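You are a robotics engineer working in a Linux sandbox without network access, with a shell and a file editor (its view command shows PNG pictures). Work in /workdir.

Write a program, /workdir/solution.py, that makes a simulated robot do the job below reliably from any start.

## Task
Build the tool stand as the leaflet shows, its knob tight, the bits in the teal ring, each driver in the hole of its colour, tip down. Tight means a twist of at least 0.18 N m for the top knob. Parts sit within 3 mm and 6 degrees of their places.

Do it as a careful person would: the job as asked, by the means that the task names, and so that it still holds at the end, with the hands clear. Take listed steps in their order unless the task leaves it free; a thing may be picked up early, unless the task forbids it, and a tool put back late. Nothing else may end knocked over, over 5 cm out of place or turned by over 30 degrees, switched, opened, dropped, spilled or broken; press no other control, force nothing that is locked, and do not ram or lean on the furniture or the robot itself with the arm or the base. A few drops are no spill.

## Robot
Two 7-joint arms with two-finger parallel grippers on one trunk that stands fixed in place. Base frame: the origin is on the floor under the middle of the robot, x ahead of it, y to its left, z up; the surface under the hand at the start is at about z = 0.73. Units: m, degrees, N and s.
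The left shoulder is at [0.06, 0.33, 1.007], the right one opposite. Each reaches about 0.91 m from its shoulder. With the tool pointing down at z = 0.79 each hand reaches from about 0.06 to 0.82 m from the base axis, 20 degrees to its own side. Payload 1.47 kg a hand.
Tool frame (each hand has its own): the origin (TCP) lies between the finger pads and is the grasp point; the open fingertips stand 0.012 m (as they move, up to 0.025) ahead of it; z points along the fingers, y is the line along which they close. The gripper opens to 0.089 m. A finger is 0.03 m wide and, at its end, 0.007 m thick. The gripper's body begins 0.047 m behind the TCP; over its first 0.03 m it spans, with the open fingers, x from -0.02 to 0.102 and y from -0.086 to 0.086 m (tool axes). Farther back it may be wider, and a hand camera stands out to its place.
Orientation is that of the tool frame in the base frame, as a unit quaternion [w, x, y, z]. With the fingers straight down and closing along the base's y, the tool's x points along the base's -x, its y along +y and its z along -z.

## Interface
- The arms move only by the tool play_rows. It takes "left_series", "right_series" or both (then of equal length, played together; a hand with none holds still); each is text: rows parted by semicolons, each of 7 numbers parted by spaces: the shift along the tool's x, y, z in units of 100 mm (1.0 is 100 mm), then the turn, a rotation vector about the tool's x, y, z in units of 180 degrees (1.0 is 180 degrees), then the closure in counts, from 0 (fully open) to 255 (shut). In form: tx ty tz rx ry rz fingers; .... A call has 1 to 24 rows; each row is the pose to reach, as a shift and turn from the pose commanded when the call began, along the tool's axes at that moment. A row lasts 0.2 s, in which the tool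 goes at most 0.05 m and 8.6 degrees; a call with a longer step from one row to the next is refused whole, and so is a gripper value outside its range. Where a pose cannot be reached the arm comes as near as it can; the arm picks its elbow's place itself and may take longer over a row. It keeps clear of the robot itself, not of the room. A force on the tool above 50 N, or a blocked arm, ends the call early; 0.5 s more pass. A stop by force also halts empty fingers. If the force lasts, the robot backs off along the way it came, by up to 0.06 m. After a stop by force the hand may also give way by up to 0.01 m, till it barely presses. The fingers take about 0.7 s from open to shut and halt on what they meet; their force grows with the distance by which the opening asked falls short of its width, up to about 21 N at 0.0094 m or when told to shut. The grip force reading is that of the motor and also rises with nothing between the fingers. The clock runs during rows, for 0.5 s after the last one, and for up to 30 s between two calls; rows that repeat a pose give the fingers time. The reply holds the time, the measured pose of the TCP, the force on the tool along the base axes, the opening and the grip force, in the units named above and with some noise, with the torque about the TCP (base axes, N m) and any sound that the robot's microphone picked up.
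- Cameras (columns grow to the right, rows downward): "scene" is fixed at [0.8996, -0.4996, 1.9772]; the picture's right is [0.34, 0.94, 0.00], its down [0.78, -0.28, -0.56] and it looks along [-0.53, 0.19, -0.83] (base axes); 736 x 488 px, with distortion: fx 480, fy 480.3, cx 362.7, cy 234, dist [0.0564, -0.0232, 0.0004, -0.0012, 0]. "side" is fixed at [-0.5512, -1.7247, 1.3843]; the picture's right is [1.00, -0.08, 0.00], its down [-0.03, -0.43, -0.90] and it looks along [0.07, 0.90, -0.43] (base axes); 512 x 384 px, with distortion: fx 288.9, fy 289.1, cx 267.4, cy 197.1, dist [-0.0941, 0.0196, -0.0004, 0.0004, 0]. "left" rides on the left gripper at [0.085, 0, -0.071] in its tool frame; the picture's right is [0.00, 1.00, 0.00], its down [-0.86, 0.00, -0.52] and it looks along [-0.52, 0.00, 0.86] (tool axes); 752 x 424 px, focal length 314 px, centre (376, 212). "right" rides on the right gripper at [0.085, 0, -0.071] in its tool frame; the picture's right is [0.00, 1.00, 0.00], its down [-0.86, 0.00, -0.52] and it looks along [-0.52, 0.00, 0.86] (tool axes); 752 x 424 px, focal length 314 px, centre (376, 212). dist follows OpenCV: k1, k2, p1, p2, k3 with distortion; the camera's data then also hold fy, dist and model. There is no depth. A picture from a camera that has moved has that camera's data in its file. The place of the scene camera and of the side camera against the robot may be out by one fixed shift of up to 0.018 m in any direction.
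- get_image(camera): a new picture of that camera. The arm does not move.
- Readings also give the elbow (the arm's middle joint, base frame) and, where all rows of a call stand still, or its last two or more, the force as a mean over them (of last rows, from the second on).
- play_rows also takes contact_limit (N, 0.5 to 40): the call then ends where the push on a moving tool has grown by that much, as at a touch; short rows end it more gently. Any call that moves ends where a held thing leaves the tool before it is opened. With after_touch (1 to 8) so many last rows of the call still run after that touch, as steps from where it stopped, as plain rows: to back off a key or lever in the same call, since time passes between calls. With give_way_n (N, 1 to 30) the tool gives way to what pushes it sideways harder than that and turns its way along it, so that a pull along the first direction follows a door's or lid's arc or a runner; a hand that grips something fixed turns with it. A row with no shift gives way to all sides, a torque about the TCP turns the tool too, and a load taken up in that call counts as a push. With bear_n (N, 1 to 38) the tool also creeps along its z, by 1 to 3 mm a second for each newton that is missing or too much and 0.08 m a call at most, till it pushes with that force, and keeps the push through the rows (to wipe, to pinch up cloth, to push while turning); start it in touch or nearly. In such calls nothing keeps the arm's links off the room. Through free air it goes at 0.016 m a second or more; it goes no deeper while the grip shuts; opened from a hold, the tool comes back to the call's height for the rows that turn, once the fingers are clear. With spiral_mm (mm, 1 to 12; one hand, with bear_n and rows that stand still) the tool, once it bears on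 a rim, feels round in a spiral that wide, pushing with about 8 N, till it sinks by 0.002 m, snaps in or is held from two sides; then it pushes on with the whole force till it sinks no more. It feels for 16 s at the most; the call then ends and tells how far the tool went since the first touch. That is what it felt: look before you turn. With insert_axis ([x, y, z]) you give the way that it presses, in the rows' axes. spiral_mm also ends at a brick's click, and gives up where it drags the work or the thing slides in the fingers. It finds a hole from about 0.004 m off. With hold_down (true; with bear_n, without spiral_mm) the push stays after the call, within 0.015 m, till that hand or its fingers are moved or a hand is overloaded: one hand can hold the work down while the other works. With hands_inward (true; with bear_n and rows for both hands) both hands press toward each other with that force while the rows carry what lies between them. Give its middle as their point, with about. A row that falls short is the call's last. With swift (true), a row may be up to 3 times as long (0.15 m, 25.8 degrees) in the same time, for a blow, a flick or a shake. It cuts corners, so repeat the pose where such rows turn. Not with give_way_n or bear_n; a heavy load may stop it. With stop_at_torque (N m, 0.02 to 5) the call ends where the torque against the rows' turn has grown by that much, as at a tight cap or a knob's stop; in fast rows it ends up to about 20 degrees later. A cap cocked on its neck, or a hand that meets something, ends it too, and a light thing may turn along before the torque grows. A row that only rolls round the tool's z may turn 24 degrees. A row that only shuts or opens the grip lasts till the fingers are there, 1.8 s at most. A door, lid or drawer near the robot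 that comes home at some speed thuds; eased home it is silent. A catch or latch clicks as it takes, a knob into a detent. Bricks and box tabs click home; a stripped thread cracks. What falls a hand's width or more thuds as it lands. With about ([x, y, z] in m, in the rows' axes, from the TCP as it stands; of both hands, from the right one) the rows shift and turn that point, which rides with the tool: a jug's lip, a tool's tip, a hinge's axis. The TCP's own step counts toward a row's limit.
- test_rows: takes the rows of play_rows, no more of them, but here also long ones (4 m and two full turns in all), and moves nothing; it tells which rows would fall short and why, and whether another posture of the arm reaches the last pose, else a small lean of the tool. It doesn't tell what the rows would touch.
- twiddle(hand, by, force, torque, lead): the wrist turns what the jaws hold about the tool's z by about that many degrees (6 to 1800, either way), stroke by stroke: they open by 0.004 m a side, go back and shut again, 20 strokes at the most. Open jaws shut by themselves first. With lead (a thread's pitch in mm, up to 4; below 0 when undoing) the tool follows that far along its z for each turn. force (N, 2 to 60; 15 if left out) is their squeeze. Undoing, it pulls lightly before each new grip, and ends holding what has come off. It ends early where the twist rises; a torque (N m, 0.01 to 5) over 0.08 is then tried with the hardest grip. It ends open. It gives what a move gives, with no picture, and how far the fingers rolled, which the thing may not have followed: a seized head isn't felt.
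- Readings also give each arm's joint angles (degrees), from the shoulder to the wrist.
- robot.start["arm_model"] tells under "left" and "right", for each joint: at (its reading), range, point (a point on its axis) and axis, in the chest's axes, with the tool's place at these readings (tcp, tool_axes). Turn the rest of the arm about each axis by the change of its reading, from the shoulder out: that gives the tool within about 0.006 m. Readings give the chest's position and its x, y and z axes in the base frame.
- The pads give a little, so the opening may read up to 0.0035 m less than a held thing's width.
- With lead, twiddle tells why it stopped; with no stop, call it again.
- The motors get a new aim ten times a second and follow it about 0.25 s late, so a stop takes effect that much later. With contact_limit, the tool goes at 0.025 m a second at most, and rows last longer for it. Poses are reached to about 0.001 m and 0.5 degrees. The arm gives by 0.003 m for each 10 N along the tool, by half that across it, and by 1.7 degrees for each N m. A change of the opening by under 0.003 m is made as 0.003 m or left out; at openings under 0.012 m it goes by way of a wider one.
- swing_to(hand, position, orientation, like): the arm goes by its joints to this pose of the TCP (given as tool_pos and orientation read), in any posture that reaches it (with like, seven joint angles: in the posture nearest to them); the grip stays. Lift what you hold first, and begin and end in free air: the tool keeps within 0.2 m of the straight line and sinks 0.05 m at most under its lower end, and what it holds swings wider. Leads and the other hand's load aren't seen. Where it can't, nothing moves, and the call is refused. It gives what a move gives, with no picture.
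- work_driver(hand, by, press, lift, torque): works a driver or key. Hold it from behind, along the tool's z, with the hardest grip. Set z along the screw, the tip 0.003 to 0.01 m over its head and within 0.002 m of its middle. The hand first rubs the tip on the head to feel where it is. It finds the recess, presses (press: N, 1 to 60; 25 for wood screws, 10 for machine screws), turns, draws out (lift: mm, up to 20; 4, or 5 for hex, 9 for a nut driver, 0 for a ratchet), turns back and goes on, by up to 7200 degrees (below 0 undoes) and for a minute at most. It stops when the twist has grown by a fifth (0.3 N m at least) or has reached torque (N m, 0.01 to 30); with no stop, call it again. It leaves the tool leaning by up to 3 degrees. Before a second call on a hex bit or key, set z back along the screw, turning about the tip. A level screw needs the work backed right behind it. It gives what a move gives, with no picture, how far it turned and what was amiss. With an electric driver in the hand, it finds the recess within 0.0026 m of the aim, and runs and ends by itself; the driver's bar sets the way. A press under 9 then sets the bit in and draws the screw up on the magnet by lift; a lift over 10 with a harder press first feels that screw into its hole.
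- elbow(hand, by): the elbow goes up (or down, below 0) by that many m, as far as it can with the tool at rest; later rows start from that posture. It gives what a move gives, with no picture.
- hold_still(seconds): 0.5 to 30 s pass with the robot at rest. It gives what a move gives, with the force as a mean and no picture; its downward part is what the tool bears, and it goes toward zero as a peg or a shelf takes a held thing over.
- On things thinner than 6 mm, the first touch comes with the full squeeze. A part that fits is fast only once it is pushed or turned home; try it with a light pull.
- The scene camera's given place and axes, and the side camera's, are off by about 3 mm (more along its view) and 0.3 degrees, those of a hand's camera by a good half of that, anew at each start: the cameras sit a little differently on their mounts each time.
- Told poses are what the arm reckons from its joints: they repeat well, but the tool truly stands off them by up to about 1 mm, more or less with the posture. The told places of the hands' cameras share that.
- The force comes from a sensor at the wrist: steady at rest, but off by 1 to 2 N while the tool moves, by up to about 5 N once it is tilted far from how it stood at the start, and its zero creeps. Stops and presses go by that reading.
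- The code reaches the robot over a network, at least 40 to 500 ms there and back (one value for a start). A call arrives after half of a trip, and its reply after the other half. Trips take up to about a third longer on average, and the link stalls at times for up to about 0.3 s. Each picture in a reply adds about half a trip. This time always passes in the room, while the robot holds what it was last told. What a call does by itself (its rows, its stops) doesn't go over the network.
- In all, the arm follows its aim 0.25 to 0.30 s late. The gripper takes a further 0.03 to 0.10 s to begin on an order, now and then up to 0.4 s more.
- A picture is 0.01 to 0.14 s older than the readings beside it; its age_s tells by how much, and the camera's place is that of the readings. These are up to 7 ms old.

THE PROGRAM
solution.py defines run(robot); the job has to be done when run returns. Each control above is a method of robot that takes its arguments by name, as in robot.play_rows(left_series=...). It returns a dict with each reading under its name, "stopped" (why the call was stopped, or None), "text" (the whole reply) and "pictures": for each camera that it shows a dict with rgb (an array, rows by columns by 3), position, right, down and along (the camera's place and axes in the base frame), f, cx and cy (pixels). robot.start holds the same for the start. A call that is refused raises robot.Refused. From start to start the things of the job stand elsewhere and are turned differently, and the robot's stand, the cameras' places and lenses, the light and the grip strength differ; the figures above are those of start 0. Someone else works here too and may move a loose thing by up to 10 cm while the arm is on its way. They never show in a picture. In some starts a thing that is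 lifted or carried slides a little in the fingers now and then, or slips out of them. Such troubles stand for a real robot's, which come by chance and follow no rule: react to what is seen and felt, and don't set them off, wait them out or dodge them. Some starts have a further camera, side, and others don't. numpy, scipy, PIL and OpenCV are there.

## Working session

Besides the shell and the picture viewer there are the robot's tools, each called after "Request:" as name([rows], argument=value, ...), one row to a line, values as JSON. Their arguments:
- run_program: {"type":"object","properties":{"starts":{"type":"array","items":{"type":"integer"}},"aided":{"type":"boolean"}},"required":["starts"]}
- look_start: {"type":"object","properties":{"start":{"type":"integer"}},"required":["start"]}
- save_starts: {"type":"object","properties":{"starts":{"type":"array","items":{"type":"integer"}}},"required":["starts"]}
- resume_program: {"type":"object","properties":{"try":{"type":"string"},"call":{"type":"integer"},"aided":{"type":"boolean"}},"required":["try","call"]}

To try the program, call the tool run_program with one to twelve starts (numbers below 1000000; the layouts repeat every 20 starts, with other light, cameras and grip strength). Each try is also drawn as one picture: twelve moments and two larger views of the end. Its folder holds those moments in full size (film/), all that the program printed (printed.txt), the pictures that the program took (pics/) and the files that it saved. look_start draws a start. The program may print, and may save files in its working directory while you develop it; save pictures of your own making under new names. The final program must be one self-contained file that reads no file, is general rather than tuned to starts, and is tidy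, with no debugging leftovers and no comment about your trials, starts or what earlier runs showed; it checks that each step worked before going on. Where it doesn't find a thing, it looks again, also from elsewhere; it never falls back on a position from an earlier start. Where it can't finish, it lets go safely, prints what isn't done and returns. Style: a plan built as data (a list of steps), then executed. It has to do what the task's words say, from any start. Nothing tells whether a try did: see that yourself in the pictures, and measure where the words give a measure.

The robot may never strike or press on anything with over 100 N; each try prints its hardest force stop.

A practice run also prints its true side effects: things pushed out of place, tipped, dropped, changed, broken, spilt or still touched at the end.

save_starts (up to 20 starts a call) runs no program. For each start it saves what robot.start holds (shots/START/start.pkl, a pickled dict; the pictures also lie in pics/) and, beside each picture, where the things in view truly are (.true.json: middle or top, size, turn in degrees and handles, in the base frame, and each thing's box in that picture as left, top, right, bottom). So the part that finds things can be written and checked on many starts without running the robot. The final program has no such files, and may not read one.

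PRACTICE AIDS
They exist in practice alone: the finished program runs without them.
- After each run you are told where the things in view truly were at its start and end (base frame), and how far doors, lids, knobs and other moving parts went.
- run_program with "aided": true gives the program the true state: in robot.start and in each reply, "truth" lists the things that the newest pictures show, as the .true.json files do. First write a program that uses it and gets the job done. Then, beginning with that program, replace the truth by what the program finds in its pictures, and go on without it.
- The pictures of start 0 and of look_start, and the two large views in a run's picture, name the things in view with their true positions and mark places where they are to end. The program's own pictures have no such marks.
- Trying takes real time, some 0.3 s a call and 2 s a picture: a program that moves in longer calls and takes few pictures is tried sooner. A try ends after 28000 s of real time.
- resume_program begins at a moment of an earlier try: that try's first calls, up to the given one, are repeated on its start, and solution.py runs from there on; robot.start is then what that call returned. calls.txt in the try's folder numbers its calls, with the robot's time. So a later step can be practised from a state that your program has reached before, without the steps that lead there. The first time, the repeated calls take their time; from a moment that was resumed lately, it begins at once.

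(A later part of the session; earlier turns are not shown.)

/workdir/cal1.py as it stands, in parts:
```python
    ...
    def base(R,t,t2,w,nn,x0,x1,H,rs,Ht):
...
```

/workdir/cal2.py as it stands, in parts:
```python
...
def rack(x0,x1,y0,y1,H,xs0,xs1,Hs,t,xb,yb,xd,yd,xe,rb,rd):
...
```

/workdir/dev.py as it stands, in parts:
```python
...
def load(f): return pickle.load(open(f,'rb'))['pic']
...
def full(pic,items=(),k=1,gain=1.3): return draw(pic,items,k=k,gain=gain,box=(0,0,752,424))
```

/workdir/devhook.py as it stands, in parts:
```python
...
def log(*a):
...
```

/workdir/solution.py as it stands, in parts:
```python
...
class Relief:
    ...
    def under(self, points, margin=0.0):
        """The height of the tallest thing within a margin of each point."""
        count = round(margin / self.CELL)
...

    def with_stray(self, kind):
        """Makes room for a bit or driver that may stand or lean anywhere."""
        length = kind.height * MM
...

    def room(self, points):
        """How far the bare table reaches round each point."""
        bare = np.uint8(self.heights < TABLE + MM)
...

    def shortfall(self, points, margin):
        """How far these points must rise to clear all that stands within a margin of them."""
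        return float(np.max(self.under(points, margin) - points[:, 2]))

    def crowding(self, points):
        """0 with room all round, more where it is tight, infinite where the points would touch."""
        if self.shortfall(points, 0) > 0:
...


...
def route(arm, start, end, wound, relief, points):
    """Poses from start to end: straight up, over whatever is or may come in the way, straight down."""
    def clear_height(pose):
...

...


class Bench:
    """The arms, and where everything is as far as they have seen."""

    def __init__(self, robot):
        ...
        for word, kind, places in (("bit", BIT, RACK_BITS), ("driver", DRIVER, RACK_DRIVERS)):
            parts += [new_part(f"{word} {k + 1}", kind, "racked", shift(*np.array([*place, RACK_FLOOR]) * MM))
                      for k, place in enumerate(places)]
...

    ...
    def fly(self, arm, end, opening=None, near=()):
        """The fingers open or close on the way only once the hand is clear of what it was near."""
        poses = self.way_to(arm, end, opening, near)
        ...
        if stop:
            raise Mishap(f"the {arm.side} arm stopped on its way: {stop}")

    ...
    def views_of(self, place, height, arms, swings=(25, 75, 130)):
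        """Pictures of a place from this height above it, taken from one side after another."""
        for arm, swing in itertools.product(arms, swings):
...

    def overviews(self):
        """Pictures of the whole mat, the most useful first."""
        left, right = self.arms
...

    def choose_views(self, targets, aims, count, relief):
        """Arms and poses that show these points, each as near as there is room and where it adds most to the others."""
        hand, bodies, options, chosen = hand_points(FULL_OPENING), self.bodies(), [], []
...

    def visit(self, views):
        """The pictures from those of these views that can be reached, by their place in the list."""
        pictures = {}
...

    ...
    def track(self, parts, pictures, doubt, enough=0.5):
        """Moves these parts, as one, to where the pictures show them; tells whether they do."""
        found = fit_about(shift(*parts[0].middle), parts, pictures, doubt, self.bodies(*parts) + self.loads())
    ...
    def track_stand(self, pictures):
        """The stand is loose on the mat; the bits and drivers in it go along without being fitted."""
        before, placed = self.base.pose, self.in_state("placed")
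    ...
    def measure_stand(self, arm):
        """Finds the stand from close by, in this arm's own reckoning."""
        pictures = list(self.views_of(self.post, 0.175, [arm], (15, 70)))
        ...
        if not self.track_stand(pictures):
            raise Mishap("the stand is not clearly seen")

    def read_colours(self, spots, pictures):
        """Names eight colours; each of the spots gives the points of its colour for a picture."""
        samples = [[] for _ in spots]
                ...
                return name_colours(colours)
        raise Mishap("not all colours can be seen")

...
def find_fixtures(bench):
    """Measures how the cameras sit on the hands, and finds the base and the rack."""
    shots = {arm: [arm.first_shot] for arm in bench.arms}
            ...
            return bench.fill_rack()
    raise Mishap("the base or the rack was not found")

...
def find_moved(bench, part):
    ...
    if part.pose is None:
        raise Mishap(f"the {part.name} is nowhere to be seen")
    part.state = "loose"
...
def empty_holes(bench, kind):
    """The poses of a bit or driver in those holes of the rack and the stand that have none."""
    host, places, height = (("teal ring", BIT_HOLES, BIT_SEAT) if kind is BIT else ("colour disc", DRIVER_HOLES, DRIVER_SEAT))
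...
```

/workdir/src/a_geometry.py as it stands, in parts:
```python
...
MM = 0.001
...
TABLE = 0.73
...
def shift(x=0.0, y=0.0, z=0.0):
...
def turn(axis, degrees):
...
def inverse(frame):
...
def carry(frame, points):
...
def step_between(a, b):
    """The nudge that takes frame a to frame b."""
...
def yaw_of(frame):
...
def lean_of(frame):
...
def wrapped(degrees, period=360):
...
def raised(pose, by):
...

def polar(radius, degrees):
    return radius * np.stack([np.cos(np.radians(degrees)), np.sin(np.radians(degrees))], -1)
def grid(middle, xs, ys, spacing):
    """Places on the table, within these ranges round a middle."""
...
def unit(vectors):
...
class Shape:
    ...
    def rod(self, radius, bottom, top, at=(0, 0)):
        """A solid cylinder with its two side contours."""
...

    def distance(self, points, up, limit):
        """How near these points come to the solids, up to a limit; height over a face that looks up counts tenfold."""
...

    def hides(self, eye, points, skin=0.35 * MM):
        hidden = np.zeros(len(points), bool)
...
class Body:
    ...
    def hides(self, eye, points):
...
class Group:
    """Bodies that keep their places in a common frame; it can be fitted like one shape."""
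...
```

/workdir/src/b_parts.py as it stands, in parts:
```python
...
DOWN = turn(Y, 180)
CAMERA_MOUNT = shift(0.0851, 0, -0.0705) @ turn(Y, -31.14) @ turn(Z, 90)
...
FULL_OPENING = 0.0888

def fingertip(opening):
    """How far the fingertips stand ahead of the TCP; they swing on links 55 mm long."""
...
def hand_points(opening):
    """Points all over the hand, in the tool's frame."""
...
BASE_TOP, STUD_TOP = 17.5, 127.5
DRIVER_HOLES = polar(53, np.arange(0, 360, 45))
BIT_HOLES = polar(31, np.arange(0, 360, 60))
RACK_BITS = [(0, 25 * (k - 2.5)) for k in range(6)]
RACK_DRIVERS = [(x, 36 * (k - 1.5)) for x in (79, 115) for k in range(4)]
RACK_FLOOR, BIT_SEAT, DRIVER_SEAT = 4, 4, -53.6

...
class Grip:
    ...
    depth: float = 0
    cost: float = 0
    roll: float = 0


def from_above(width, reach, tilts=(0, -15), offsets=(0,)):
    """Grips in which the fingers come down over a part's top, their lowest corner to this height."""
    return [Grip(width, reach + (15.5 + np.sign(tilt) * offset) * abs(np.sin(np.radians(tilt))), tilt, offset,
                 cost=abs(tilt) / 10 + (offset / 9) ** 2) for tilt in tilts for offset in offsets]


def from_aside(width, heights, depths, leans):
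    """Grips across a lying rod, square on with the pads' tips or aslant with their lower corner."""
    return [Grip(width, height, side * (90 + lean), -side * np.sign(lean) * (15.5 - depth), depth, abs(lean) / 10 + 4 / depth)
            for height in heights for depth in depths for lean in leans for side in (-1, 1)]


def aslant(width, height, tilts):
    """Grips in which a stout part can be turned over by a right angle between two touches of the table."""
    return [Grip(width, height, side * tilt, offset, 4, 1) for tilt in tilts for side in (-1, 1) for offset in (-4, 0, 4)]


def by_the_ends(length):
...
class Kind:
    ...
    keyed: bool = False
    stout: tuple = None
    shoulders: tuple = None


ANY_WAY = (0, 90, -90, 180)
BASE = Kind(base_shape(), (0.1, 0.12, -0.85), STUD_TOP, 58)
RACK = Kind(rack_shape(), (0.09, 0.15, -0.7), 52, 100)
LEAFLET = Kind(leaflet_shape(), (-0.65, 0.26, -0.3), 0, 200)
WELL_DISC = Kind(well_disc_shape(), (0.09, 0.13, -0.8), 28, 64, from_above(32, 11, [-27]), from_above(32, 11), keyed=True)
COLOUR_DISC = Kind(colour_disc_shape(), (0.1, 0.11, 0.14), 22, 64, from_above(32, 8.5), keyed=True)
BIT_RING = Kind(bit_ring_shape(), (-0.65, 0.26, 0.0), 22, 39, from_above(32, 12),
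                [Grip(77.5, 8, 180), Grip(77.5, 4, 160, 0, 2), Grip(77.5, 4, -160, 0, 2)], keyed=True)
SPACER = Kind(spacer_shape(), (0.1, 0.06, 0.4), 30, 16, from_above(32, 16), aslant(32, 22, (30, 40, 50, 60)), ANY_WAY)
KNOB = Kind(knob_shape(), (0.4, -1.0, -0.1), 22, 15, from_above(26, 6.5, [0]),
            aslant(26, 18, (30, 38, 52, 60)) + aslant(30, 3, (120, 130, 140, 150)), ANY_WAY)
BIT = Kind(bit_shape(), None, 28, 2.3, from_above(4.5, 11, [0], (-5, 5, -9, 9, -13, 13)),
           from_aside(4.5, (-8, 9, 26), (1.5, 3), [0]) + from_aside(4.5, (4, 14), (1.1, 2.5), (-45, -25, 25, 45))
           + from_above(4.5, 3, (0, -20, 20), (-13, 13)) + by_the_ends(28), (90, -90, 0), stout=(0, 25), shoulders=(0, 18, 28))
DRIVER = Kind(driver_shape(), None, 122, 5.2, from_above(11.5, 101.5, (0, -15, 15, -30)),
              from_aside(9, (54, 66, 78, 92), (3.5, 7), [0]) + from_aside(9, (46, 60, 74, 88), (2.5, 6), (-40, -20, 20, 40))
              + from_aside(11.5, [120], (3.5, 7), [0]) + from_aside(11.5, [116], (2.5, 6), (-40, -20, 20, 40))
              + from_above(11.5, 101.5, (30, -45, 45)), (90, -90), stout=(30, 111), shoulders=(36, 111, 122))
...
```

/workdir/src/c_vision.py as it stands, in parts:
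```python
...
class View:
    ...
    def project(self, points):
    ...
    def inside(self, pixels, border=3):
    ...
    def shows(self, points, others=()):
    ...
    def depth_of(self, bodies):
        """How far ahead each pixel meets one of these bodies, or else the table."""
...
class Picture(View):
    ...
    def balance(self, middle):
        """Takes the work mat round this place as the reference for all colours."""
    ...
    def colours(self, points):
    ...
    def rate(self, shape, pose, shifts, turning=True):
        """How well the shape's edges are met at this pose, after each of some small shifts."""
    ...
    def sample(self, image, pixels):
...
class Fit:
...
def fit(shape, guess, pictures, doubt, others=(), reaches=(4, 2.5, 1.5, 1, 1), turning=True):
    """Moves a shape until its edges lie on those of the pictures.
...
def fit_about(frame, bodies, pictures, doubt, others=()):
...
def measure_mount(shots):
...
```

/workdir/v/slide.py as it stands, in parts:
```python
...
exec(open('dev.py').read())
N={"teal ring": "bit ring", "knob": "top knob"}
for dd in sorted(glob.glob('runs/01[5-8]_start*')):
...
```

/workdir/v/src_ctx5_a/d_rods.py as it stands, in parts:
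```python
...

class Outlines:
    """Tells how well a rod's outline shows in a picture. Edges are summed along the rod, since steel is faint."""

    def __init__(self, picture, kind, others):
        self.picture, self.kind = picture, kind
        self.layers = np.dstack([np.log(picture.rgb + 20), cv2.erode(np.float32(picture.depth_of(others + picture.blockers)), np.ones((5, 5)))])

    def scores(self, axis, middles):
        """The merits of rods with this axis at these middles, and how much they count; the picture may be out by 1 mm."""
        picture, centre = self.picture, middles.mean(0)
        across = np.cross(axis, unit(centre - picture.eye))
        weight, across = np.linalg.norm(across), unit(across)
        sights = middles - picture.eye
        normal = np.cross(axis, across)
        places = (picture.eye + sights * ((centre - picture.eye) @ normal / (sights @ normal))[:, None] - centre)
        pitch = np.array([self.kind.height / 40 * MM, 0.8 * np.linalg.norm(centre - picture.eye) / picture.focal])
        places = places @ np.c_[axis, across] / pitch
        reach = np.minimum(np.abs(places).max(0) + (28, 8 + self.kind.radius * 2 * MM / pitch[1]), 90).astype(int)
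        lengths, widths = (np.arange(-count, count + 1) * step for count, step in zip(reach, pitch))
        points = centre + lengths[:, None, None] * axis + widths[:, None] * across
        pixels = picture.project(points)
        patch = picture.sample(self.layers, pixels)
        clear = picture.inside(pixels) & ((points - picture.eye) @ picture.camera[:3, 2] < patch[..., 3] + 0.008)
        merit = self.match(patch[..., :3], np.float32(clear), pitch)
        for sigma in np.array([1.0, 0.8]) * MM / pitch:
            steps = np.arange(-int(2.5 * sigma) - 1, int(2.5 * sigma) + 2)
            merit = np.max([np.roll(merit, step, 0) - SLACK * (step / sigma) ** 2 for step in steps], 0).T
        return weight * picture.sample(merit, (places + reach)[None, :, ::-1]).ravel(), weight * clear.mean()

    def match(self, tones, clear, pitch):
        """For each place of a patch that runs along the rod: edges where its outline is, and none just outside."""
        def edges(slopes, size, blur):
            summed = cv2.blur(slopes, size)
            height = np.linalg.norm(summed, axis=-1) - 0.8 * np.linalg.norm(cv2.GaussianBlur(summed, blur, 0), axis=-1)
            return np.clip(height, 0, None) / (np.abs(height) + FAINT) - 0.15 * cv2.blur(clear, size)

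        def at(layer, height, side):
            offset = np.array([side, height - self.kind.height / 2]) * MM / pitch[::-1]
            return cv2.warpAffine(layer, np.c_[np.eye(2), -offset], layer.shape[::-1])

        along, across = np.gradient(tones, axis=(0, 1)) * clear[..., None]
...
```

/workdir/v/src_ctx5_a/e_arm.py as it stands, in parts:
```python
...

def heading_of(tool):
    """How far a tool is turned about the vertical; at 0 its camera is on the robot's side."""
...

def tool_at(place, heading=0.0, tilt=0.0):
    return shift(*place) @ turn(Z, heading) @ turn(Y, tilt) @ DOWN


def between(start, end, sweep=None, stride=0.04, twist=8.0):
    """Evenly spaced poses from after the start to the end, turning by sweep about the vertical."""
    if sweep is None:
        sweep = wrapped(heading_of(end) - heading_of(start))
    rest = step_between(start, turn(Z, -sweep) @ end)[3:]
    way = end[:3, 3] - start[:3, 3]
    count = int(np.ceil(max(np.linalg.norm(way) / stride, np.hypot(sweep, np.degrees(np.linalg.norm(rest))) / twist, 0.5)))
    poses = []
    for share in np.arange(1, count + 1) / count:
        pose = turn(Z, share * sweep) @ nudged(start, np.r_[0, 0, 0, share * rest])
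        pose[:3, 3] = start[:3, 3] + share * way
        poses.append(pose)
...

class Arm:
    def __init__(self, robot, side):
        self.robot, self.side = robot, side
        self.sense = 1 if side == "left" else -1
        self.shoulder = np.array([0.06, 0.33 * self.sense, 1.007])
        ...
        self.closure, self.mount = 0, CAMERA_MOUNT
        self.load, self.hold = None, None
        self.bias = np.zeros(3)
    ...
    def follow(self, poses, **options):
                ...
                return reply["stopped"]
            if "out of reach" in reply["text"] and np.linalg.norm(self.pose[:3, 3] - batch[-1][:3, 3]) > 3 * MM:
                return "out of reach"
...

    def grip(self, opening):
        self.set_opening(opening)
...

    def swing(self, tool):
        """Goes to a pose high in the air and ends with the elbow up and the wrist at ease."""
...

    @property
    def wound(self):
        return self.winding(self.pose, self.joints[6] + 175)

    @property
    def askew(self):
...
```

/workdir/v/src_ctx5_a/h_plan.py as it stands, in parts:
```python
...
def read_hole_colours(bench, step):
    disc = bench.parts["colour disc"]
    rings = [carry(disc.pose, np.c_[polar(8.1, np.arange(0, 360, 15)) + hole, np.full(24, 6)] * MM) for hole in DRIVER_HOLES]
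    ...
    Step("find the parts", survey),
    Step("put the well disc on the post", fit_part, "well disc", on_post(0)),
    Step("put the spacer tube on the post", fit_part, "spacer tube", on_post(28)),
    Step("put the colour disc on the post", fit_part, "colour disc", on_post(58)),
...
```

```bash
cd /workdir && python3 - <<'EOF'
import re
p='src/a_geometry.py'; s=open(p).read()
a=s.index("    def distance(self, points, up, limit):"); b=s.index("    def hides(self, eye, points, skin")
s=s[:a]+s[b:]
s=s.replace('''def polar(radius, degrees):''','''def distance_between(a, b):
    return np.linalg.norm((a - b)[:3, 3])


def polar(radius, degrees):''')
open(p,'w').write(s)

p='src/b_parts.py'; s=open(p).read()
s=s.replace('''    stout: tuple = None
    shoulders: tuple = None
''','''    stout: tuple = None
    shoulders: tuple = None

    @property
    def is_rod(self):
        return self.stout is not None
''')
s=s.replace('''    cost: float = 0
    roll: float = 0
''','''    cost: float = 0
    roll: float = 0

    def grasp(self, about):
        """The tool's pose in the part's frame, when it is turned so far about the part's axis."""
        on_axis = tool_at((0, 0, self.height * MM), about, self.tilt) @ turn(Z, self.roll)
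        return on_axis @ shift(-self.offset * MM, 0, self.depth * MM - fingertip(self.width * MM))

    @property
    def gape(self):
        """The opening with which the fingers come to the part."""
        return min((self.width + (8 if self.width < 15 else 18)) * MM, FULL_OPENING)

    @property
    def release(self):
        return min((self.width + 8) * MM, FULL_OPENING)

    def hand(self, opening):
        """Points all over the hand, both shut on the part and at this opening."""
        return np.r_[hand_points(self.width * MM), hand_points(opening)]
''')
s=s.replace('''def fingertip(opening):''','''def tool_at(place, heading=0.0, tilt=0.0):
    return shift(*place) @ turn(Z, heading) @ turn(Y, tilt) @ DOWN


def heading_of(tool):
    """How far a tool is turned about the vertical; at 0 its camera is on the robot's side."""
    return np.degrees(np.arctan2(-tool[0, 1], tool[1, 1]))


def slant_of(tool):
    """How far a tool is from pointing straight down."""
    return 180 - lean_of(tool)


def fingertip(opening):''')
open(p,'w').write(s)

p='src/e_arm.py'; s=open(p).read()
a=s.index("def heading_of"); b=s.index("def between")
s=s[:a]+s[b:]
s=s.replace("self.load, self.hold = None, None","self.load, self.grip, self.hold = None, None, None")
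s=s.replace("    def grip(self, opening):","    def open_to(self, opening):")
s=s.replace('''class Arm:
    def __init__''','''class Arm:
    """An arm with its hand. While it has a load, hold is that part's pose in the tool's frame."""

    def __init__''')
s=s.replace('''    def swing(self, tool):''','''    @property
    def still_holds(self):
        return self.opening > 0.5 * self.grip.width * MM

    def swing(self, tool):''')
s=s.replace('''np.linalg.norm(self.pose[:3, 3] - batch[-1][:3, 3]) > 3 * MM''','''distance_between(self.pose, batch[-1]) > 3 * MM''')
open(p,'w').write(s)

p='src/d_rods.py'; s=open(p).read()
a=s.index("class Outlines:")
s=s[:a]+'''class Outlines:
    """Tells how well a rod's outline shows in a picture. Edges are summed along the rod, since steel is faint."""

    def __init__(self, picture, kind, others):
        self.picture, self.kind = picture, kind
        depth = cv2.erode(np.float32(picture.depth_of(others + picture.blockers)), np.ones((5, 5)))
        self.layers = np.dstack([np.log(picture.rgb + 20), depth])

    def scores(self, axis, middles):
        """The merits of rods with this axis at these middles, and how much they count; the picture may be out by 1 mm."""
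        picture, centre = self.picture, middles.mean(0)
        across = np.cross(axis, unit(centre - picture.eye))
        weight, across = np.linalg.norm(across), unit(across)
        sights, normal = middles - picture.eye, np.cross(axis, across)
        places = picture.eye + sights * ((centre - picture.eye) @ normal / (sights @ normal))[:, None] - centre
        pitch = np.array([self.kind.height / 40 * MM, 0.8 * np.linalg.norm(centre - picture.eye) / picture.focal])
        places = places @ np.c_[axis, across] / pitch
        reach = np.minimum(np.abs(places).max(0) + (28, 8 + self.kind.radius * 2 * MM / pitch[1]), 90).astype(int)
        lengths, widths = (np.arange(-count, count + 1) * step for count, step in zip(reach, pitch))
        points = centre + lengths[:, None, None] * axis + widths[:, None] * across
        pixels = picture.project(points)
        patch = picture.sample(self.layers, pixels)
        ahead = (points - picture.eye) @ picture.camera[:3, 2]
        clear = np.float32(picture.inside(pixels) & (ahead < patch[..., 3] + 0.008))
        merit = self.match(patch[..., :3], clear, pitch)
        for sigma in np.array([1.0, 0.8]) * MM / pitch:
            steps = np.arange(-int(2.5 * sigma) - 1, int(2.5 * sigma) + 2)
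            merit = np.max([np.roll(merit, step, 0) - 0.02 * (step / sigma) ** 2 for step in steps], 0).T
        layers = np.dstack([merit, cv2.blur(clear, (9, 41))])
        return weight * picture.sample(layers, (places + reach)[None, :, ::-1])[0].T

    def match(self, tones, clear, pitch):
        """For each place of a patch that runs along the rod: edges where its outline is, and none just outside."""
        def at(layer, height, side):
            offset = np.array([side, height - kind.height / 2]) * MM / pitch[::-1]
            return cv2.warpAffine(layer, np.c_[np.eye(2), -offset], layer.shape[::-1])

        kind, (along, across) = self.kind, np.gradient(tones, axis=(0, 1)) * clear[..., None]
        across = cv2.blur(across, (1, 9))
        sides = np.linalg.norm(across, axis=-1) - 0.8 * np.linalg.norm(cv2.GaussianBlur(across, (15, 1), 0), axis=-1)
        sides = np.maximum(sides, 0) / (np.abs(sides) + 0.004) - 0.15 * cv2.blur(clear, (1, 9))
        merit, count = 0, 0
        for height, side in itertools.product(np.array([-0.15, 0.1, 0.25, 0.4, 0.53, 0.75, 0.88, 1.15]) * kind.height, (-1, 1)):
            radii = [radius / MM for _, _, radius, bottom, top in kind.shape.rods if bottom <= height * MM <= top]
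            if radii:
                outside = max(radii[0] + 3.5 * pitch[1] / MM, kind.radius)
                merit, count = merit + at(sides, height, side * radii[0]), count + 1
            else:
                outside = kind.radius * (1 if height < 0 else 0.5)
            merit = merit - 0.5 * at(sides, height, side * outside)
        steps = cv2.blur(np.linalg.norm(along, axis=-1), (int(1.6 * kind.radius * MM / pitch[1]) | 1, 1))
        steps /= steps + 0.02
        shoulders, plain = (np.mean([at(steps, height, 0) for height in heights], 0)
                            for heights in (kind.shoulders, np.linspace(*kind.shoulders[:2], 7)[1:-1]))
        return merit / count + 0.7 * (shoulders - plain)


def axes_round(axis, spread, step):
    """Directions within this many degrees of an axis."""
    frame, steps = pose_along(np.zeros(3), axis, 0), np.arange(-spread, spread + 0.1, step)
    return [(frame @ turn(X, a) @ turn(Y, b))[:3, 2] for a in steps for b in steps if np.hypot(a, b) <= spread]


def level_round(point, reach):
    return grid(point, (-reach, reach), (-reach, reach), 0.4 * MM) + (point[2] - TABLE) * Z


def best_rod(outlines, trials, others):
    """The best rod among these trials, each an axis and the middles to try it at, that is none of the other rods."""
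    kind, best = outlines[0].kind, Fit(np.eye(4), -np.inf)
    taken = np.reshape([other.middle for other in others if other.kind is kind], (-1, 3))
    for axis, middles in trials:
        merits, weights = sum(outline.scores(axis, middles) for outline in outlines)
        apart = np.linalg.norm(np.cross(middles[:, None] - taken, Z), axis=-1).min(1, initial=1)
        merits = merits / (0.3 + weights) - (axis[2] ** 2 > 0.7) * (apart < 2.5 * kind.radius * MM)
        if merits.max() > best.support:
            best = Fit(pose_along(middles[merits.argmax()], axis, kind.height / 2), merits.max())
    return best


def in_hole(kind, hole):
    """The trials for a rod that stands in a hole; a bit has room to lean."""
    return [(axis, hole[None, :3, 3] + kind.height / 2 * MM * axis) for axis in axes_round(Z, 18 * (kind is BIT), 6)]


def fit_rod(kind, middle, axis, pictures, others, floor, holes):
    """The rod near this line: leaning any way, but rather in one of these holes, or flat or upright on the floor.

    A bit that stands shows less than one that lies, and its shadow looks much like one that lies.
    """
    outlines, half = [Outlines(picture, kind, others) for picture in pictures], kind.height / 2 * MM
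    across, along = np.arange(-7, 7.1, 1.4) * MM, np.arange(-half / 2, half / 2, 1.4 * MM)
    box = carry(pose_along(np.zeros(3), axis, 0), np.stack(np.meshgrid(across, across, along), -1).reshape(-1, 3))
    ways = [(0.3 if kind is BIT else 0.03, in_hole(kind, hole)) for hole in holes
            if np.linalg.norm(hole[:3, 3] + half * Z - middle) < 0.025]
    for way in (axis, -axis):
        centre = middle + (half - np.mean(kind.stout) * MM) * way
        ways.append((0, [(tried, centre + box) for tried in axes_round(way, *((18, 6) if kind is BIT else (6, 1.5)))]))
        if kind is BIT and abs(axis[2]) < 0.5 and middle[2] < floor + 0.008:
            places = level_round(np.r_[centre[:2], floor + 2.1 * MM], 7 * MM)
            ways.append((0.08, [(carry(turn(Z, degrees), unit(way * (1, 1, 0))), places) for degrees in range(-24, 25, 3)]))
    if kind is BIT:
        ways.append((0.25, [(Z, level_round(np.r_[middle[:2], floor + half], 20 * MM))]))
    results = [(best_rod(outlines, trials, others), bonus) for bonus, trials in ways]
    log("   rods", *[f"\\n      {bonus} {(carry(found.pose, (0, 0, half)) / MM).round(1)} {found.pose[:3, 2]} {found.support:.2f}" for found, bonus in results])
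    return max(results, key=lambda result: result[0].support + result[1] * (result[0].support > 0.25))[0]
'''
open(p,'w').write(s)
EOF
cat > src/f_bench.py <<'EOF'


# ---------------------------------------------------------------- room to move

class Relief:
    """All that stands on the ground. What stays above its heights can come and go straight up."""
    CELL, CORNER, SIZE = 2 * MM, np.array([0.0, -0.8]), (500, 800)

    def __init__(self, bodies, ground=TABLE):
        self.ground, self.solids, self.widened = np.full(self.SIZE, ground, np.float32), [], {}
        for body in bodies:
            for (normals, offsets), corners in zip(body.shape.solids, body.shape.corners):
                normals = normals @ body.pose[:3, :3].T
                scale = np.where(normals[:, 2] > 0.95, 10, 1)
                self.solids.append((carry(body.pose, corners), normals.T * scale, (offsets + normals @ body.pose[:3, 3]) * scale))
        self.solids.sort(key=lambda solid: solid[0][:, 2].max())
        self.bounds = np.reshape([(corners.min(0), corners.max(0)) for corners, _, _ in self.solids], (-1, 2, 3))
        heights = np.zeros(self.SIZE, np.float32)
        for corners, _, _ in self.solids:
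            cv2.fillConvexPoly(heights, cv2.convexHull(np.int32(np.c_[self.cells(corners)[::-1]])), float(corners[:, 2].max()))
        self.heights = np.maximum(heights, self.ground)

    def cells(self, points):
        index = np.clip(np.round((points[..., :2] - self.CORNER) / self.CELL).astype(int), 0, np.array(self.SIZE) - 1)
        return index[..., 0], index[..., 1]

    def under(self, points, margin=0.0):
        """The height of the tallest thing within a margin of each point."""
        count = round(margin / self.CELL)
        if count not in self.widened:
            disc = cv2.getStructuringElement(cv2.MORPH_ELLIPSE, (2 * count + 1,) * 2)
            self.widened[count] = cv2.dilate(self.heights, disc)
        return self.widened[count][self.cells(points)]

    def with_stray(self, kind):
        """Makes room for a bit or driver that may stand or lean anywhere."""
        length = kind.height * MM
        spread = cv2.dilate(self.heights, np.ones((1 + int(length / 2 / self.CELL),) * 2))
        self.heights, self.widened = np.maximum(self.heights, np.minimum(spread + 0.8 * length, TABLE + 0.2)), {}
        return self

    def room(self, points):
        """How far the bare table reaches round each point."""
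        bare = np.uint8(self.heights < TABLE + MM)
        return cv2.distanceTransform(bare, cv2.DIST_L2, 5)[self.cells(points)] * self.CELL

    def shortfall(self, points, margin=0.0):
        """How far these points must rise to clear all that stands within a margin of them."""
        return float(np.max(self.under(points, margin) - points[:, 2]))

    def clearance(self, points, limit=0.024):
        """How near these points come to anything, up to a limit; height over a level face counts tenfold."""
        points = points[self.under(points, limit) + limit / 10 > points[:, 2]]
        if len(points):
            limit = min(limit, 10 * np.min(points[:, 2] - self.ground[self.cells(points)]))
            lows, highs = self.bounds[:, 0] - limit, self.bounds[:, 1] + limit
            for k in np.flatnonzero(np.all((lows < points.max(0)) & (highs > points.min(0)), 1)):
                if limit > 0:
                    near, (_, normals, offsets) = points[np.all((points > lows[k]) & (points < highs[k]), 1)], self.solids[k]
                    limit = (near @ normals - offsets).max(1).min(initial=limit)
        return limit

    def crowding(self, points):
        """0 with room all round, more where it is tight, infinite where the points would touch."""
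        clearance = self.clearance(points)
        return 0.024 / max(clearance, MM) - 1 if clearance > 0 else np.inf

    def way_out(self, points, directions, least=0.0):
        """The shortest shift in one of these directions after which the points can go straight up, or None."""
        for distance in np.arange(4 * MM, 0.12, 4 * MM):
            directions = [way for way in directions if self.clearance(points + distance * way, MM) > 0]
            for way in directions:
                if distance >= least and self.shortfall(points + distance * way) < 0:
                    return distance * way
        return None


def ground_round(post, leaflet):
    """The heights of the table, of the things beside the mat, and of the leaflet, which leans back from its foot."""
    x, y = (Relief.CORNER[k] + Relief.CELL * np.arange(Relief.SIZE[k]) for k in (0, 1))
    beside = np.select([np.abs(y - post[1]) > 0.52, np.abs(y - post[1]) > 0.40], [0.105, 0.035])
    foot = leaflet[0, 3] + leaflet[0, 1] / leaflet[1, 1] * np.clip(y - leaflet[1, 3], -0.21, 0.21) - 5 * MM
    return TABLE + np.maximum(beside, np.clip(np.tan(np.radians(LEAFLET_SLOPE)) * (x[:, None] - foot), 0, 0.3))


def within_a_row(a, b):
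    step = step_between(a, b)
    return np.linalg.norm(step[:3]) < 0.036 and np.degrees(np.linalg.norm(step[3:])) < 8.1


def route(arm, start, end, wound, relief, points):
    """Poses from start to end: straight up, over whatever is or may come in the way, straight down."""
    def clear_height(pose):
        placed = carry(pose, points)
        return pose[2, 3] + max(0, relief.shortfall(placed, 12 * MM) + 0.012, TABLE + 0.04 - placed[:, 2].min())

    way = [start] + between(start, end, arm.sweep(start, end, wound), stride=0.01, twist=4)
    needed = np.array([clear_height(pose) for pose in way])
    needed = np.maximum(needed, np.maximum(np.r_[needed[1:], 0], np.r_[0, needed[:-1]]))
    heights = np.minimum(np.maximum.accumulate(needed), np.maximum.accumulate(needed[::-1])[::-1])
    for order in (slice(None), slice(None, None, -1)):
        slope = 0.02 * np.arange(len(way))
        heights[order] = np.maximum.accumulate(heights[order] + slope) - slope
    way = [raised(pose, height - pose[2, 3]) for pose, height in zip(way, heights)]
    poses = [start]
    for pose, following in zip(way, way[1:] + [None]):
        if len(poses) == 1 or following is None or not within_a_row(poses[-1], following):
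            poses += between(poses[-1], pose)
    return poses[1:] + between(poses[-1], end)


# ---------------------------------------------------------------- the bench and what is on it

LOOSE_PARTS = {"well disc": WELL_DISC, "colour disc": COLOUR_DISC, "teal ring": BIT_RING,
               "spacer tube": SPACER, "knob": KNOB}
MAT = (-0.205, 0.11), (-0.30, 0.30)
RESTING = (3, 3, 0.5, 0.05, 0.05, 2)
FIXED = (2, 2, 0.5, 0.05, 0.05, 0.3)
ANYHOW = (4, 4, 4, 8, 8, 8)


@dataclass(eq=False)
class Part(Body):
    """Its state is one of fixed, loose, racked, held, lost and placed; a lost part keeps the pose that it had last.

    slot is a rod's place in the rack; misses holds the places where the part seemed to be and was not.
    """
    name: str = ""
    kind: Kind = None
    state: str = "lost"
    slot: np.ndarray = None
    colour: str = None
    misses: list = field(default_factory=list)

    @property
    def middle(self):
        return carry(self.pose, (0, 0, self.kind.height / 2 * MM))

    @property
    def points(self):
        return carry(self.pose, self.shape.points)

    def unmissed(self, places):
        """Whether the part may be at these places, for all that has been tried."""
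        reach = (0.3 * self.kind.height if self.kind.is_rod else 15) * MM
        return sum((np.linalg.norm(places - miss, axis=-1) < reach for miss in self.misses), np.zeros(places.shape[:-1])) < 2


def new_part(name, kind, state="lost", slot=None):
    return Part(kind.shape, None, name, kind, state, slot)


class Bench:
    """The arms, and where everything is as far as they have seen."""

    def __init__(self, robot):
        self.robot = robot
        self.arms = [Arm(robot, side) for side in ("left", "right")]
        self.base, self.rack, self.leaflet = new_part("base", BASE), new_part("rack", RACK), new_part("leaflet", LEAFLET)
        parts = [self.base, self.rack] + [new_part(name, kind) for name, kind in LOOSE_PARTS.items()]
        for word, kind, places in (("bit", BIT, RACK_BITS), ("driver", DRIVER, RACK_DRIVERS)):
            parts += [new_part(f"{word} {k + 1}", kind, "racked", shift(*np.array([*place, RACK_FLOOR]) * MM))
                      for k, place in enumerate(places)]
        self.parts = {part.name: part for part in parts}
        self.ground, self.hole_colours, self.record = TABLE, None, None

    @property
    def post(self):
        return None if self.base.pose is None else self.base.pose[:3, 3]

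    def in_state(self, *states):
        return [part for part in self.parts.values() if part.state in states and part.pose is not None]

    def bodies(self, *left_out):
        return [part for part in self.in_state("fixed", "loose", "racked", "placed") if part not in left_out]

    def loads(self):
        return [Body(arm.load.shape, arm.pose @ arm.hold) for arm in self.arms if arm.load is not None]

    def fill_rack(self):
        for part in self.parts.values():
            if part.state == "racked":
                part.pose = self.rack.pose @ part.slot

    def relief(self, *left_out):
        return Relief(self.bodies(*left_out), self.ground)

    def airspace(self):
        """The relief with room for the rods whose places are not known."""
        relief = self.relief()
        for kind in {part.kind for part in self.in_state("lost") if part.kind.is_rod}:
            relief.with_stray(kind)
        return relief

    # ------------------------------------------------------------ moving about

    def other(self, arm):
        return self.arms[arm is self.arms[0]]

    def make_way(self, arm):
        if not self.resting(self.other(arm)):
            self.rest(self.other(arm))
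        if arm.askew > 50 and arm.load is None:
            self.rest(arm)

    def travel(self, arm, end, opening=None):
        """Goes to a pose with the other arm out of the way."""
        self.make_way(arm)
        self.fly(arm, end, opening)

    def way_to(self, arm, end, opening=None):
        return route(arm, arm.pose, end, arm.wound, self.airspace(), arm.outline(opening or arm.opening))

    def fly(self, arm, end, opening=None):
        """The fingers open or close on the way only once the hand is clear of what it was near."""
        poses = self.way_to(arm, end, opening)
        if opening is not None:
            if self.airspace().shortfall(carry(arm.pose, hand_points(opening)), 6 * MM) > 0:
                arm.follow(poses[:np.argmax([pose[2, 3] for pose in poses]) + 1])
                poses = self.way_to(arm, end, opening)
            arm.set_opening(opening)
        stop = arm.follow(poses)
        if stop:
            raise Mishap(f"the {arm.side} arm stopped on its way: {stop}")

    def back_out(self, arm):
        """Takes a hand and its load from under whatever is above them."""
        start = raised(arm.pose, 3 * MM)
        directions = [Z, *unit(np.c_[polar(1, np.arange(0, 360, 20)), np.full(18, 0.25)])]
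        way = self.relief().way_out(carry(start, arm.outline()), directions)
        log("back out", None if way is None else way / MM)
        if way is not None and way[:2].any():
            arm.move(start, shift(*way) @ start, stride=4 * MM, contact_limit=5)

    def resting(self, arm):
        return distance_between(arm.pose, arm.rest_pose) < 0.02

    def rest(self, arm):
        try:
            self.fly(arm, arm.rest_pose)
        except Mishap:
            arm.move(raised(arm.pose, max(0, 1.0 - arm.pose[2, 3])))
        if arm.askew > 15 or not self.resting(arm):
            arm.swing(arm.rest_pose)

    # ------------------------------------------------------------ looking

    def look(self, arm):
        return arm.look().balance(self.post)

    def nearest_arms(self, place):
        empty = [arm for arm in self.arms if arm.load is None]
        return sorted(empty, key=lambda arm: np.linalg.norm(arm.shoulder - place) + 0.15 * self.resting(arm))

    def views_of(self, place, height, arms, swings=(25, 75, 130)):
        """Pictures of a place from this height above it, taken from one side after another."""
        for arm, swing in itertools.product(arms, swings):
            heading = arm.bearing(shift(*place) @ DOWN) + arm.sense * swing
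            pose = tool_at(place + [*polar(-0.3 * height + 0.025, heading), height], heading, 0)
            pose = raised(pose, max(0, self.airspace().shortfall(carry(pose, hand_points(FULL_OPENING)), 12 * MM) + 0.012))
            if arm.strain(pose) < np.inf:
                self.travel(arm, pose, FULL_OPENING)
                yield self.look(arm)

    def overviews(self):
        """Pictures of the whole mat, the most useful first."""
        left, right = self.arms
        for arm, x, y, z, heading, tilt in [
                (left, -0.10, 0.13, 1.00, 5, 15), (right, -0.10, -0.19, 1.00, -5, 15),
                (right, 0.0, -0.33, 0.98, -25, 5), (left, -0.03, 0.06, 0.98, -10, 5),
                (left, -0.02, 0.28, 0.97, 30, 10), (left, -0.17, 0.2, 0.97, 20, 20),
                (right, -0.17, -0.08, 0.97, 0, 20), (right, -0.05, -0.10, 0.99, -40, 0)]:
            pose = tool_at((self.post[0] + x, self.post[1] + y, z), heading, tilt)
            if arm.winding(pose, 0) < 12:
                pose = tool_at(pose[:3, 3], arm.bearing(pose) + 20 * arm.sense, tilt)
            if arm.strain(pose) < np.inf:
                self.travel(arm, pose, FULL_OPENING)
                yield self.look(arm)

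    def choose_views(self, targets, aims, count, relief, others):
        """Arms and poses that show these points, each as near as there is room and where it adds most to the others."""
        hand, options, chosen = hand_points(FULL_OPENING), [], []
        for aim, heading, tilt in itertools.product(aims, range(0, 360, 20), (5, -15, -32)):
            for distance in (0.13, 0.16, 0.19, 0.22, 0.26, 0.3):
                pose = tool_at(aim, heading, tilt) @ shift(*-CAMERA_MOUNT[:3, 3] - distance * carry(turn(Y, -20), Z))
                arms = [arm for arm in self.arms if arm.strain(pose) < 6]
                if arms and relief.shortfall(carry(pose, hand), 12 * MM) < -0.02:
                    view = arms[0].view_at(pose)
                    worth = view.shows(targets, others) / np.linalg.norm(view.eye - targets, axis=1)
                    worth *= 0.5 + np.linalg.norm(unit(view.eye - aim)[:2])
                    options += [(arm, pose, unit(view.eye - targets), worth / (1 + arm.strain(pose) / 10)) for arm in arms]
                    break
        while options and len(chosen) < count:
            options.sort(key=lambda option: option[3].sum() * (0.9 if self.resting(option[0]) else 1))
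            arm, pose, sights, seen = options.pop()
            chosen.append((arm, pose))
            for _, _, other_sights, worth in options:
                worth *= np.where(seen > 0, np.clip(np.linalg.norm(other_sights - sights, axis=1), 0.1, 0.6), 1)
        return chosen

    def visit(self, views):
        """The pictures from those of these views that can be reached, by their place in the list."""
        order = [(self.resting(arm), arm.side, arm.winding(pose), k) for k, (arm, pose) in enumerate(views)]
        pictures = {}
        for *_, k in sorted(order):
            arm, pose = views[k]
            self.make_way(arm)
            if arm.can_follow(self.way_to(arm, pose, FULL_OPENING)):
                self.fly(arm, pose, FULL_OPENING)
                pictures[k] = self.look(arm)
        return pictures

    def close_ups(self, part, pose, count):
        """Pictures from several sides of a part that is thought to have this pose."""
        others, state = self.bodies(part), part.state
        part.pose, part.state = pose, "loose"
        targets = carry(pose, np.outer(np.linspace(0, part.kind.height, 9) * MM, Z))
        targets[:, 2] = np.maximum(targets[:, 2], TABLE + 2 * MM)
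        try:
            return list(self.visit(self.choose_views(targets, [part.middle], count, self.airspace().with_stray(BIT), others)).values())
        finally:
            part.state = state

    # ------------------------------------------------------------ keeping track of things

    def track(self, parts, pictures, doubt, enough=0.5):
        """Moves these parts, as one, to where the pictures show them; tells whether they do."""
        found = fit_about(shift(*parts[0].middle), parts, pictures, doubt, self.bodies(*parts) + self.loads())
        clear = found.support > enough and found.points > 8
        for part in parts * clear:
            part.pose = found.pose @ part.pose
        return clear

    def track_rack(self, picture):
        self.track([self.rack], [picture], FIXED)
        self.fill_rack()

    def track_stand(self, pictures):
        """The stand is loose on the mat; the bits and drivers in it go along without being fitted."""
        before, placed = self.base.pose, self.in_state("placed")
        seen = self.track([self.base] + [part for part in placed if not part.kind.is_rod], pictures, RESTING, 0.45)
        for part in placed:
            if part.kind.is_rod:
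                part.pose = self.base.pose @ inverse(before) @ part.pose
        return seen

    def measure_stand(self, arm):
        """Finds the stand from close by, in this arm's own reckoning."""
        pictures = list(self.views_of(self.post, 0.175, [arm], (15, 70)))
        if self.track_stand(pictures):
            return
        stand = [self.base] + self.in_state("placed")
        group, shifts = Group(stand, self.base.pose), grid((0, 0), (-0.12, 0.12), (-0.12, 0.12), 2 * MM) - TABLE * Z
        pose = shift(*shifts[sum(picture.rate(group, self.base.pose, shifts) for picture in pictures).argmax()]) @ self.base.pose
        pose = max((pose @ turn(Z, degrees) for degrees in range(-40, 41, 2)),
                   key=lambda turned: sum(picture.rate(group, turned, np.zeros((1, 3)))[0] for picture in pictures))
        for part, member in zip(stand, group.members):
            part.pose = pose @ member.pose
        if not self.track_stand(pictures):
            raise Mishap("the stand is not clearly seen")

    def read_colours(self, spots, pictures):
        """Names eight colours; each of the spots gives the points of its colour for a picture."""
        samples = [[] for _ in spots]
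        for picture in pictures:
            for found, place in zip(samples, spots):
                points = place(picture)
                points = points[picture.shows(points, self.bodies())]
                found += list(picture.colours(points)) if len(points) else []
            if all(len(found) >= 12 for found in samples):
                log("colours", name_colours([np.median(found, 0) for found in samples]))
                return name_colours([np.median(found, 0) for found in samples])
        raise Mishap("not all colours can be seen")


# ---------------------------------------------------------------- finding the parts

def judge(kind, pose, pictures, doubt, others):
    """Fits a thing from this pose; the support of the result also counts its colour."""
    pose = fit(kind.shape, pose, pictures, doubt, others, reaches=(3, 1.5), turning=False).pose
    if kind.keyed:
        pose = best_turn(kind.shape, pose, pictures, others)
    found = fit(kind.shape, pose, pictures, doubt, others, reaches=(3, 2, 1, 1))
    match = max(tint(kind, carry(found.pose, kind.shape.spots), picture) for picture in pictures)
    return Fit(found.pose, found.support * (0.5 + 0.5 * match) * min(1, found.points / 50), found.points)


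def spot(bench, part, picture, places, rests, state):
    """Looks for a thing that stands at one of these places of the table in one of these rests."""
    kind, others, best = part.kind, bench.bodies(part), Fit(None, 0.62)
    for other in others:
        if other.kind is not RACK and other.slot is None and kind is not LEAFLET:
            places = places[np.linalg.norm(places - other.pose[:3, 3], axis=1) > 0.8 * (other.kind.radius + kind.radius) * MM]
    suspects = [found for rest in rests for found in search(kind, [rest], np.zeros(len(places), int), places, picture)]
    for _, pose in sorted(suspects, key=lambda suspect: -suspect[0])[:3]:
        doubt = (4, 4, 4, 3, 0.1, 2) if kind is LEAFLET else (4, 4, 0.5, 0.1, 0.1, 4)
        best = max(best, judge(kind, pose, [picture], doubt, others), key=lambda found: found.support)
    log("spot", part.name, round(best.support, 2), None if best.pose is None else (best.pose[:3, 3] / MM, round(yaw_of(best.pose))))
    if best.pose is not None:
        part.pose, part.state = best.pose, state


def find_fixtures(bench):
    """Measures how the cameras sit on the hands, and finds the base and the rack."""
    shots = {arm: [arm.first_shot] for arm in bench.arms}
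    places = grid((0, 0), (0.25, 0.75), (-0.45, 0.35), 3 * MM)
    for arm in bench.arms:
        arm.set_opening(FULL_OPENING)
        arm.move(raised(arm.pose, max(0, 1.04 - arm.pose[2, 3])))
        arm.swing(tool_at((0.36, 0.3 * arm.sense, 1.05), 15 * arm.sense))
    for x, y, tilt, spread in ((0.38, 0.2, 12, 0), (0.30, 0.15, 15, 16), (0.46, 0.15, 5, 40)):
        pictures = []
        for arm in bench.arms:
            arm.move(tool_at((x, y * arm.sense, 1.03), 0, tilt))
            shots[arm].append(arm.shoot())
            arm.mount = measure_mount(shots[arm])
            pictures.append(Picture(shots[arm][-1], arm.mount, arm.opening).balance((0.5, 0.0)))
        for fixture, picture in itertools.product((bench.base, bench.rack), pictures[::-1]):
            if fixture.pose is None:
                spot(bench, fixture, picture, places, [turn(Z, yaw) for yaw in range(-spread, spread + 1, 8)], "fixed")
        if bench.base.pose is not None and bench.rack.pose is not None:
            return bench.fill_rack()
    raise Mishap("the base or the rack was not found")


def find_loose(bench):
    """Looks from one place after another for the loose parts and the leaflet; till that is seen, the hands keep to the mat."""
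    wanted, leaflet = [bench.parts[name] for name in LOOSE_PARTS], bench.leaflet
    places = grid(bench.post, (-0.25, 0.2), (-0.40, 0.40), 3 * MM)
    bench.ground = ground_round(bench.post, shift(*bench.post + (MAT[0][1] + 0.01) * X))
    for picture in bench.overviews():
        for part in wanted:
            if part.pose is None:
                spot(bench, part, picture, places, [np.eye(4)], "loose")
        if leaflet.pose is None:
            spot(bench, leaflet, picture, grid(bench.post, (0.08, 0.3), (-0.25, 0.25), 3 * MM),
                 [turn(Z, yaw) @ turn(Y, -LEAFLET_SLOPE) for yaw in range(-28, 29, 4)], "fixed")
        if leaflet.pose is not None:
            bench.ground = ground_round(bench.post, leaflet.pose)
        if all(part.pose is not None for part in wanted + [leaflet]):
            return


def rests_of(kind):
    """Families of ways in which a part may lie: on either end, level or propped up, or on its side."""
    propped = [np.eye(4)] + [turn(np.r_[polar(1, toward), 0], lean) for lean in (8, 16, 26) for toward in range(0, 360, 30)]
    families = [[rest @ turn(Y, lean) for rest in propped] for lean in (0, 180)]
    families += [[turn(Z, yaw) @ turn(Y, 90)] for yaw in range(0, 360, 20) if 90 in kind.leans]
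    return [[rest @ shift(z=-kind.height / 2 * MM) for rest in family] for family in families]


def suspects_of(bench, part, pictures, places):
    """The fits to these pictures of a part that lies anyhow at one of these places or hangs on the post, the best first."""
    kind, others = part.kind, bench.bodies(part)
    ground, on_post = Relief(others).under, bench.post + np.outer(np.arange(BASE_TOP, STUD_TOP, 2) * MM, Z)
    trials = [(rests, *settle(kind, rests, places, ground)) for rests in rests_of(kind)]
    trials.append(([np.eye(4)], np.zeros(len(on_post), int), on_post))
    suspects = [found for trial in trials for picture in pictures for found in search(kind, *trial, picture)[:2]]
    fits = [judge(kind, pose, pictures, ANYHOW, others) for _, pose in sorted(suspects, key=lambda suspect: -suspect[0])[:10]]
    return sorted(fits, key=lambda found: -found.support)


def come_to_rest(part, pose, relief):
    """Notes where a part lies, made level and set on the ground where it nearly is."""
    part.pose, part.state = pose, "loose"
    lean = lean_of(pose)
    if min(lean, 180 - lean) < 4:
        level = turn(unit(np.cross(pose[:3, 2], Z)), wrapped(lean, 180))
        part.pose = shift(*part.middle) @ level @ shift(*-part.middle) @ pose
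    below = relief.under(part.points) - part.points[:, 2]
    sunk = below[below < 4 * MM].max(initial=-np.inf)
    part.pose = raised(part.pose, sunk if sunk > -3 * MM else 0)


def find_moved(bench, part):
    """Looks round the place where a loose part was last, then all over the bench, and checks each suspect from close by."""
    near = [] if part.pose is None else [np.r_[part.middle[:2], TABLE]]
    pictures = (picture for place in near for picture in bench.views_of(place, 0.22, bench.nearest_arms(place)[:1]))
    for picture in itertools.chain(pictures, bench.overviews()):
        for suspect in suspects_of(bench, part, [picture], grid(bench.post, (-0.25, 0.22), (-0.42, 0.42), 3 * MM))[:2]:
            middle = carry(suspect.pose, (0, 0, part.kind.height / 2 * MM))
            log("suspect", round(suspect.support, 2), middle / MM, suspect.pose[:3, 2])
            if suspect.support > 0.45 and part.unmissed(middle):
                close_ups = bench.close_ups(part, suspect.pose, 3)
                for found in suspects_of(bench, part, close_ups, grid(middle, (-0.04, 0.04), (-0.04, 0.04), 2 * MM))[:1]:
                    log("found", round(found.support, 2), carry(found.pose, (0, 0, part.kind.height / 2 * MM)) / MM, found.pose[:3, 2])
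                    if found.support > 0.5:
                        return come_to_rest(part, found.pose, bench.relief(part))
                part.misses += [middle] * 2
    part.misses.clear()
    raise Mishap(f"the {part.name} is nowhere to be seen")


@dataclass
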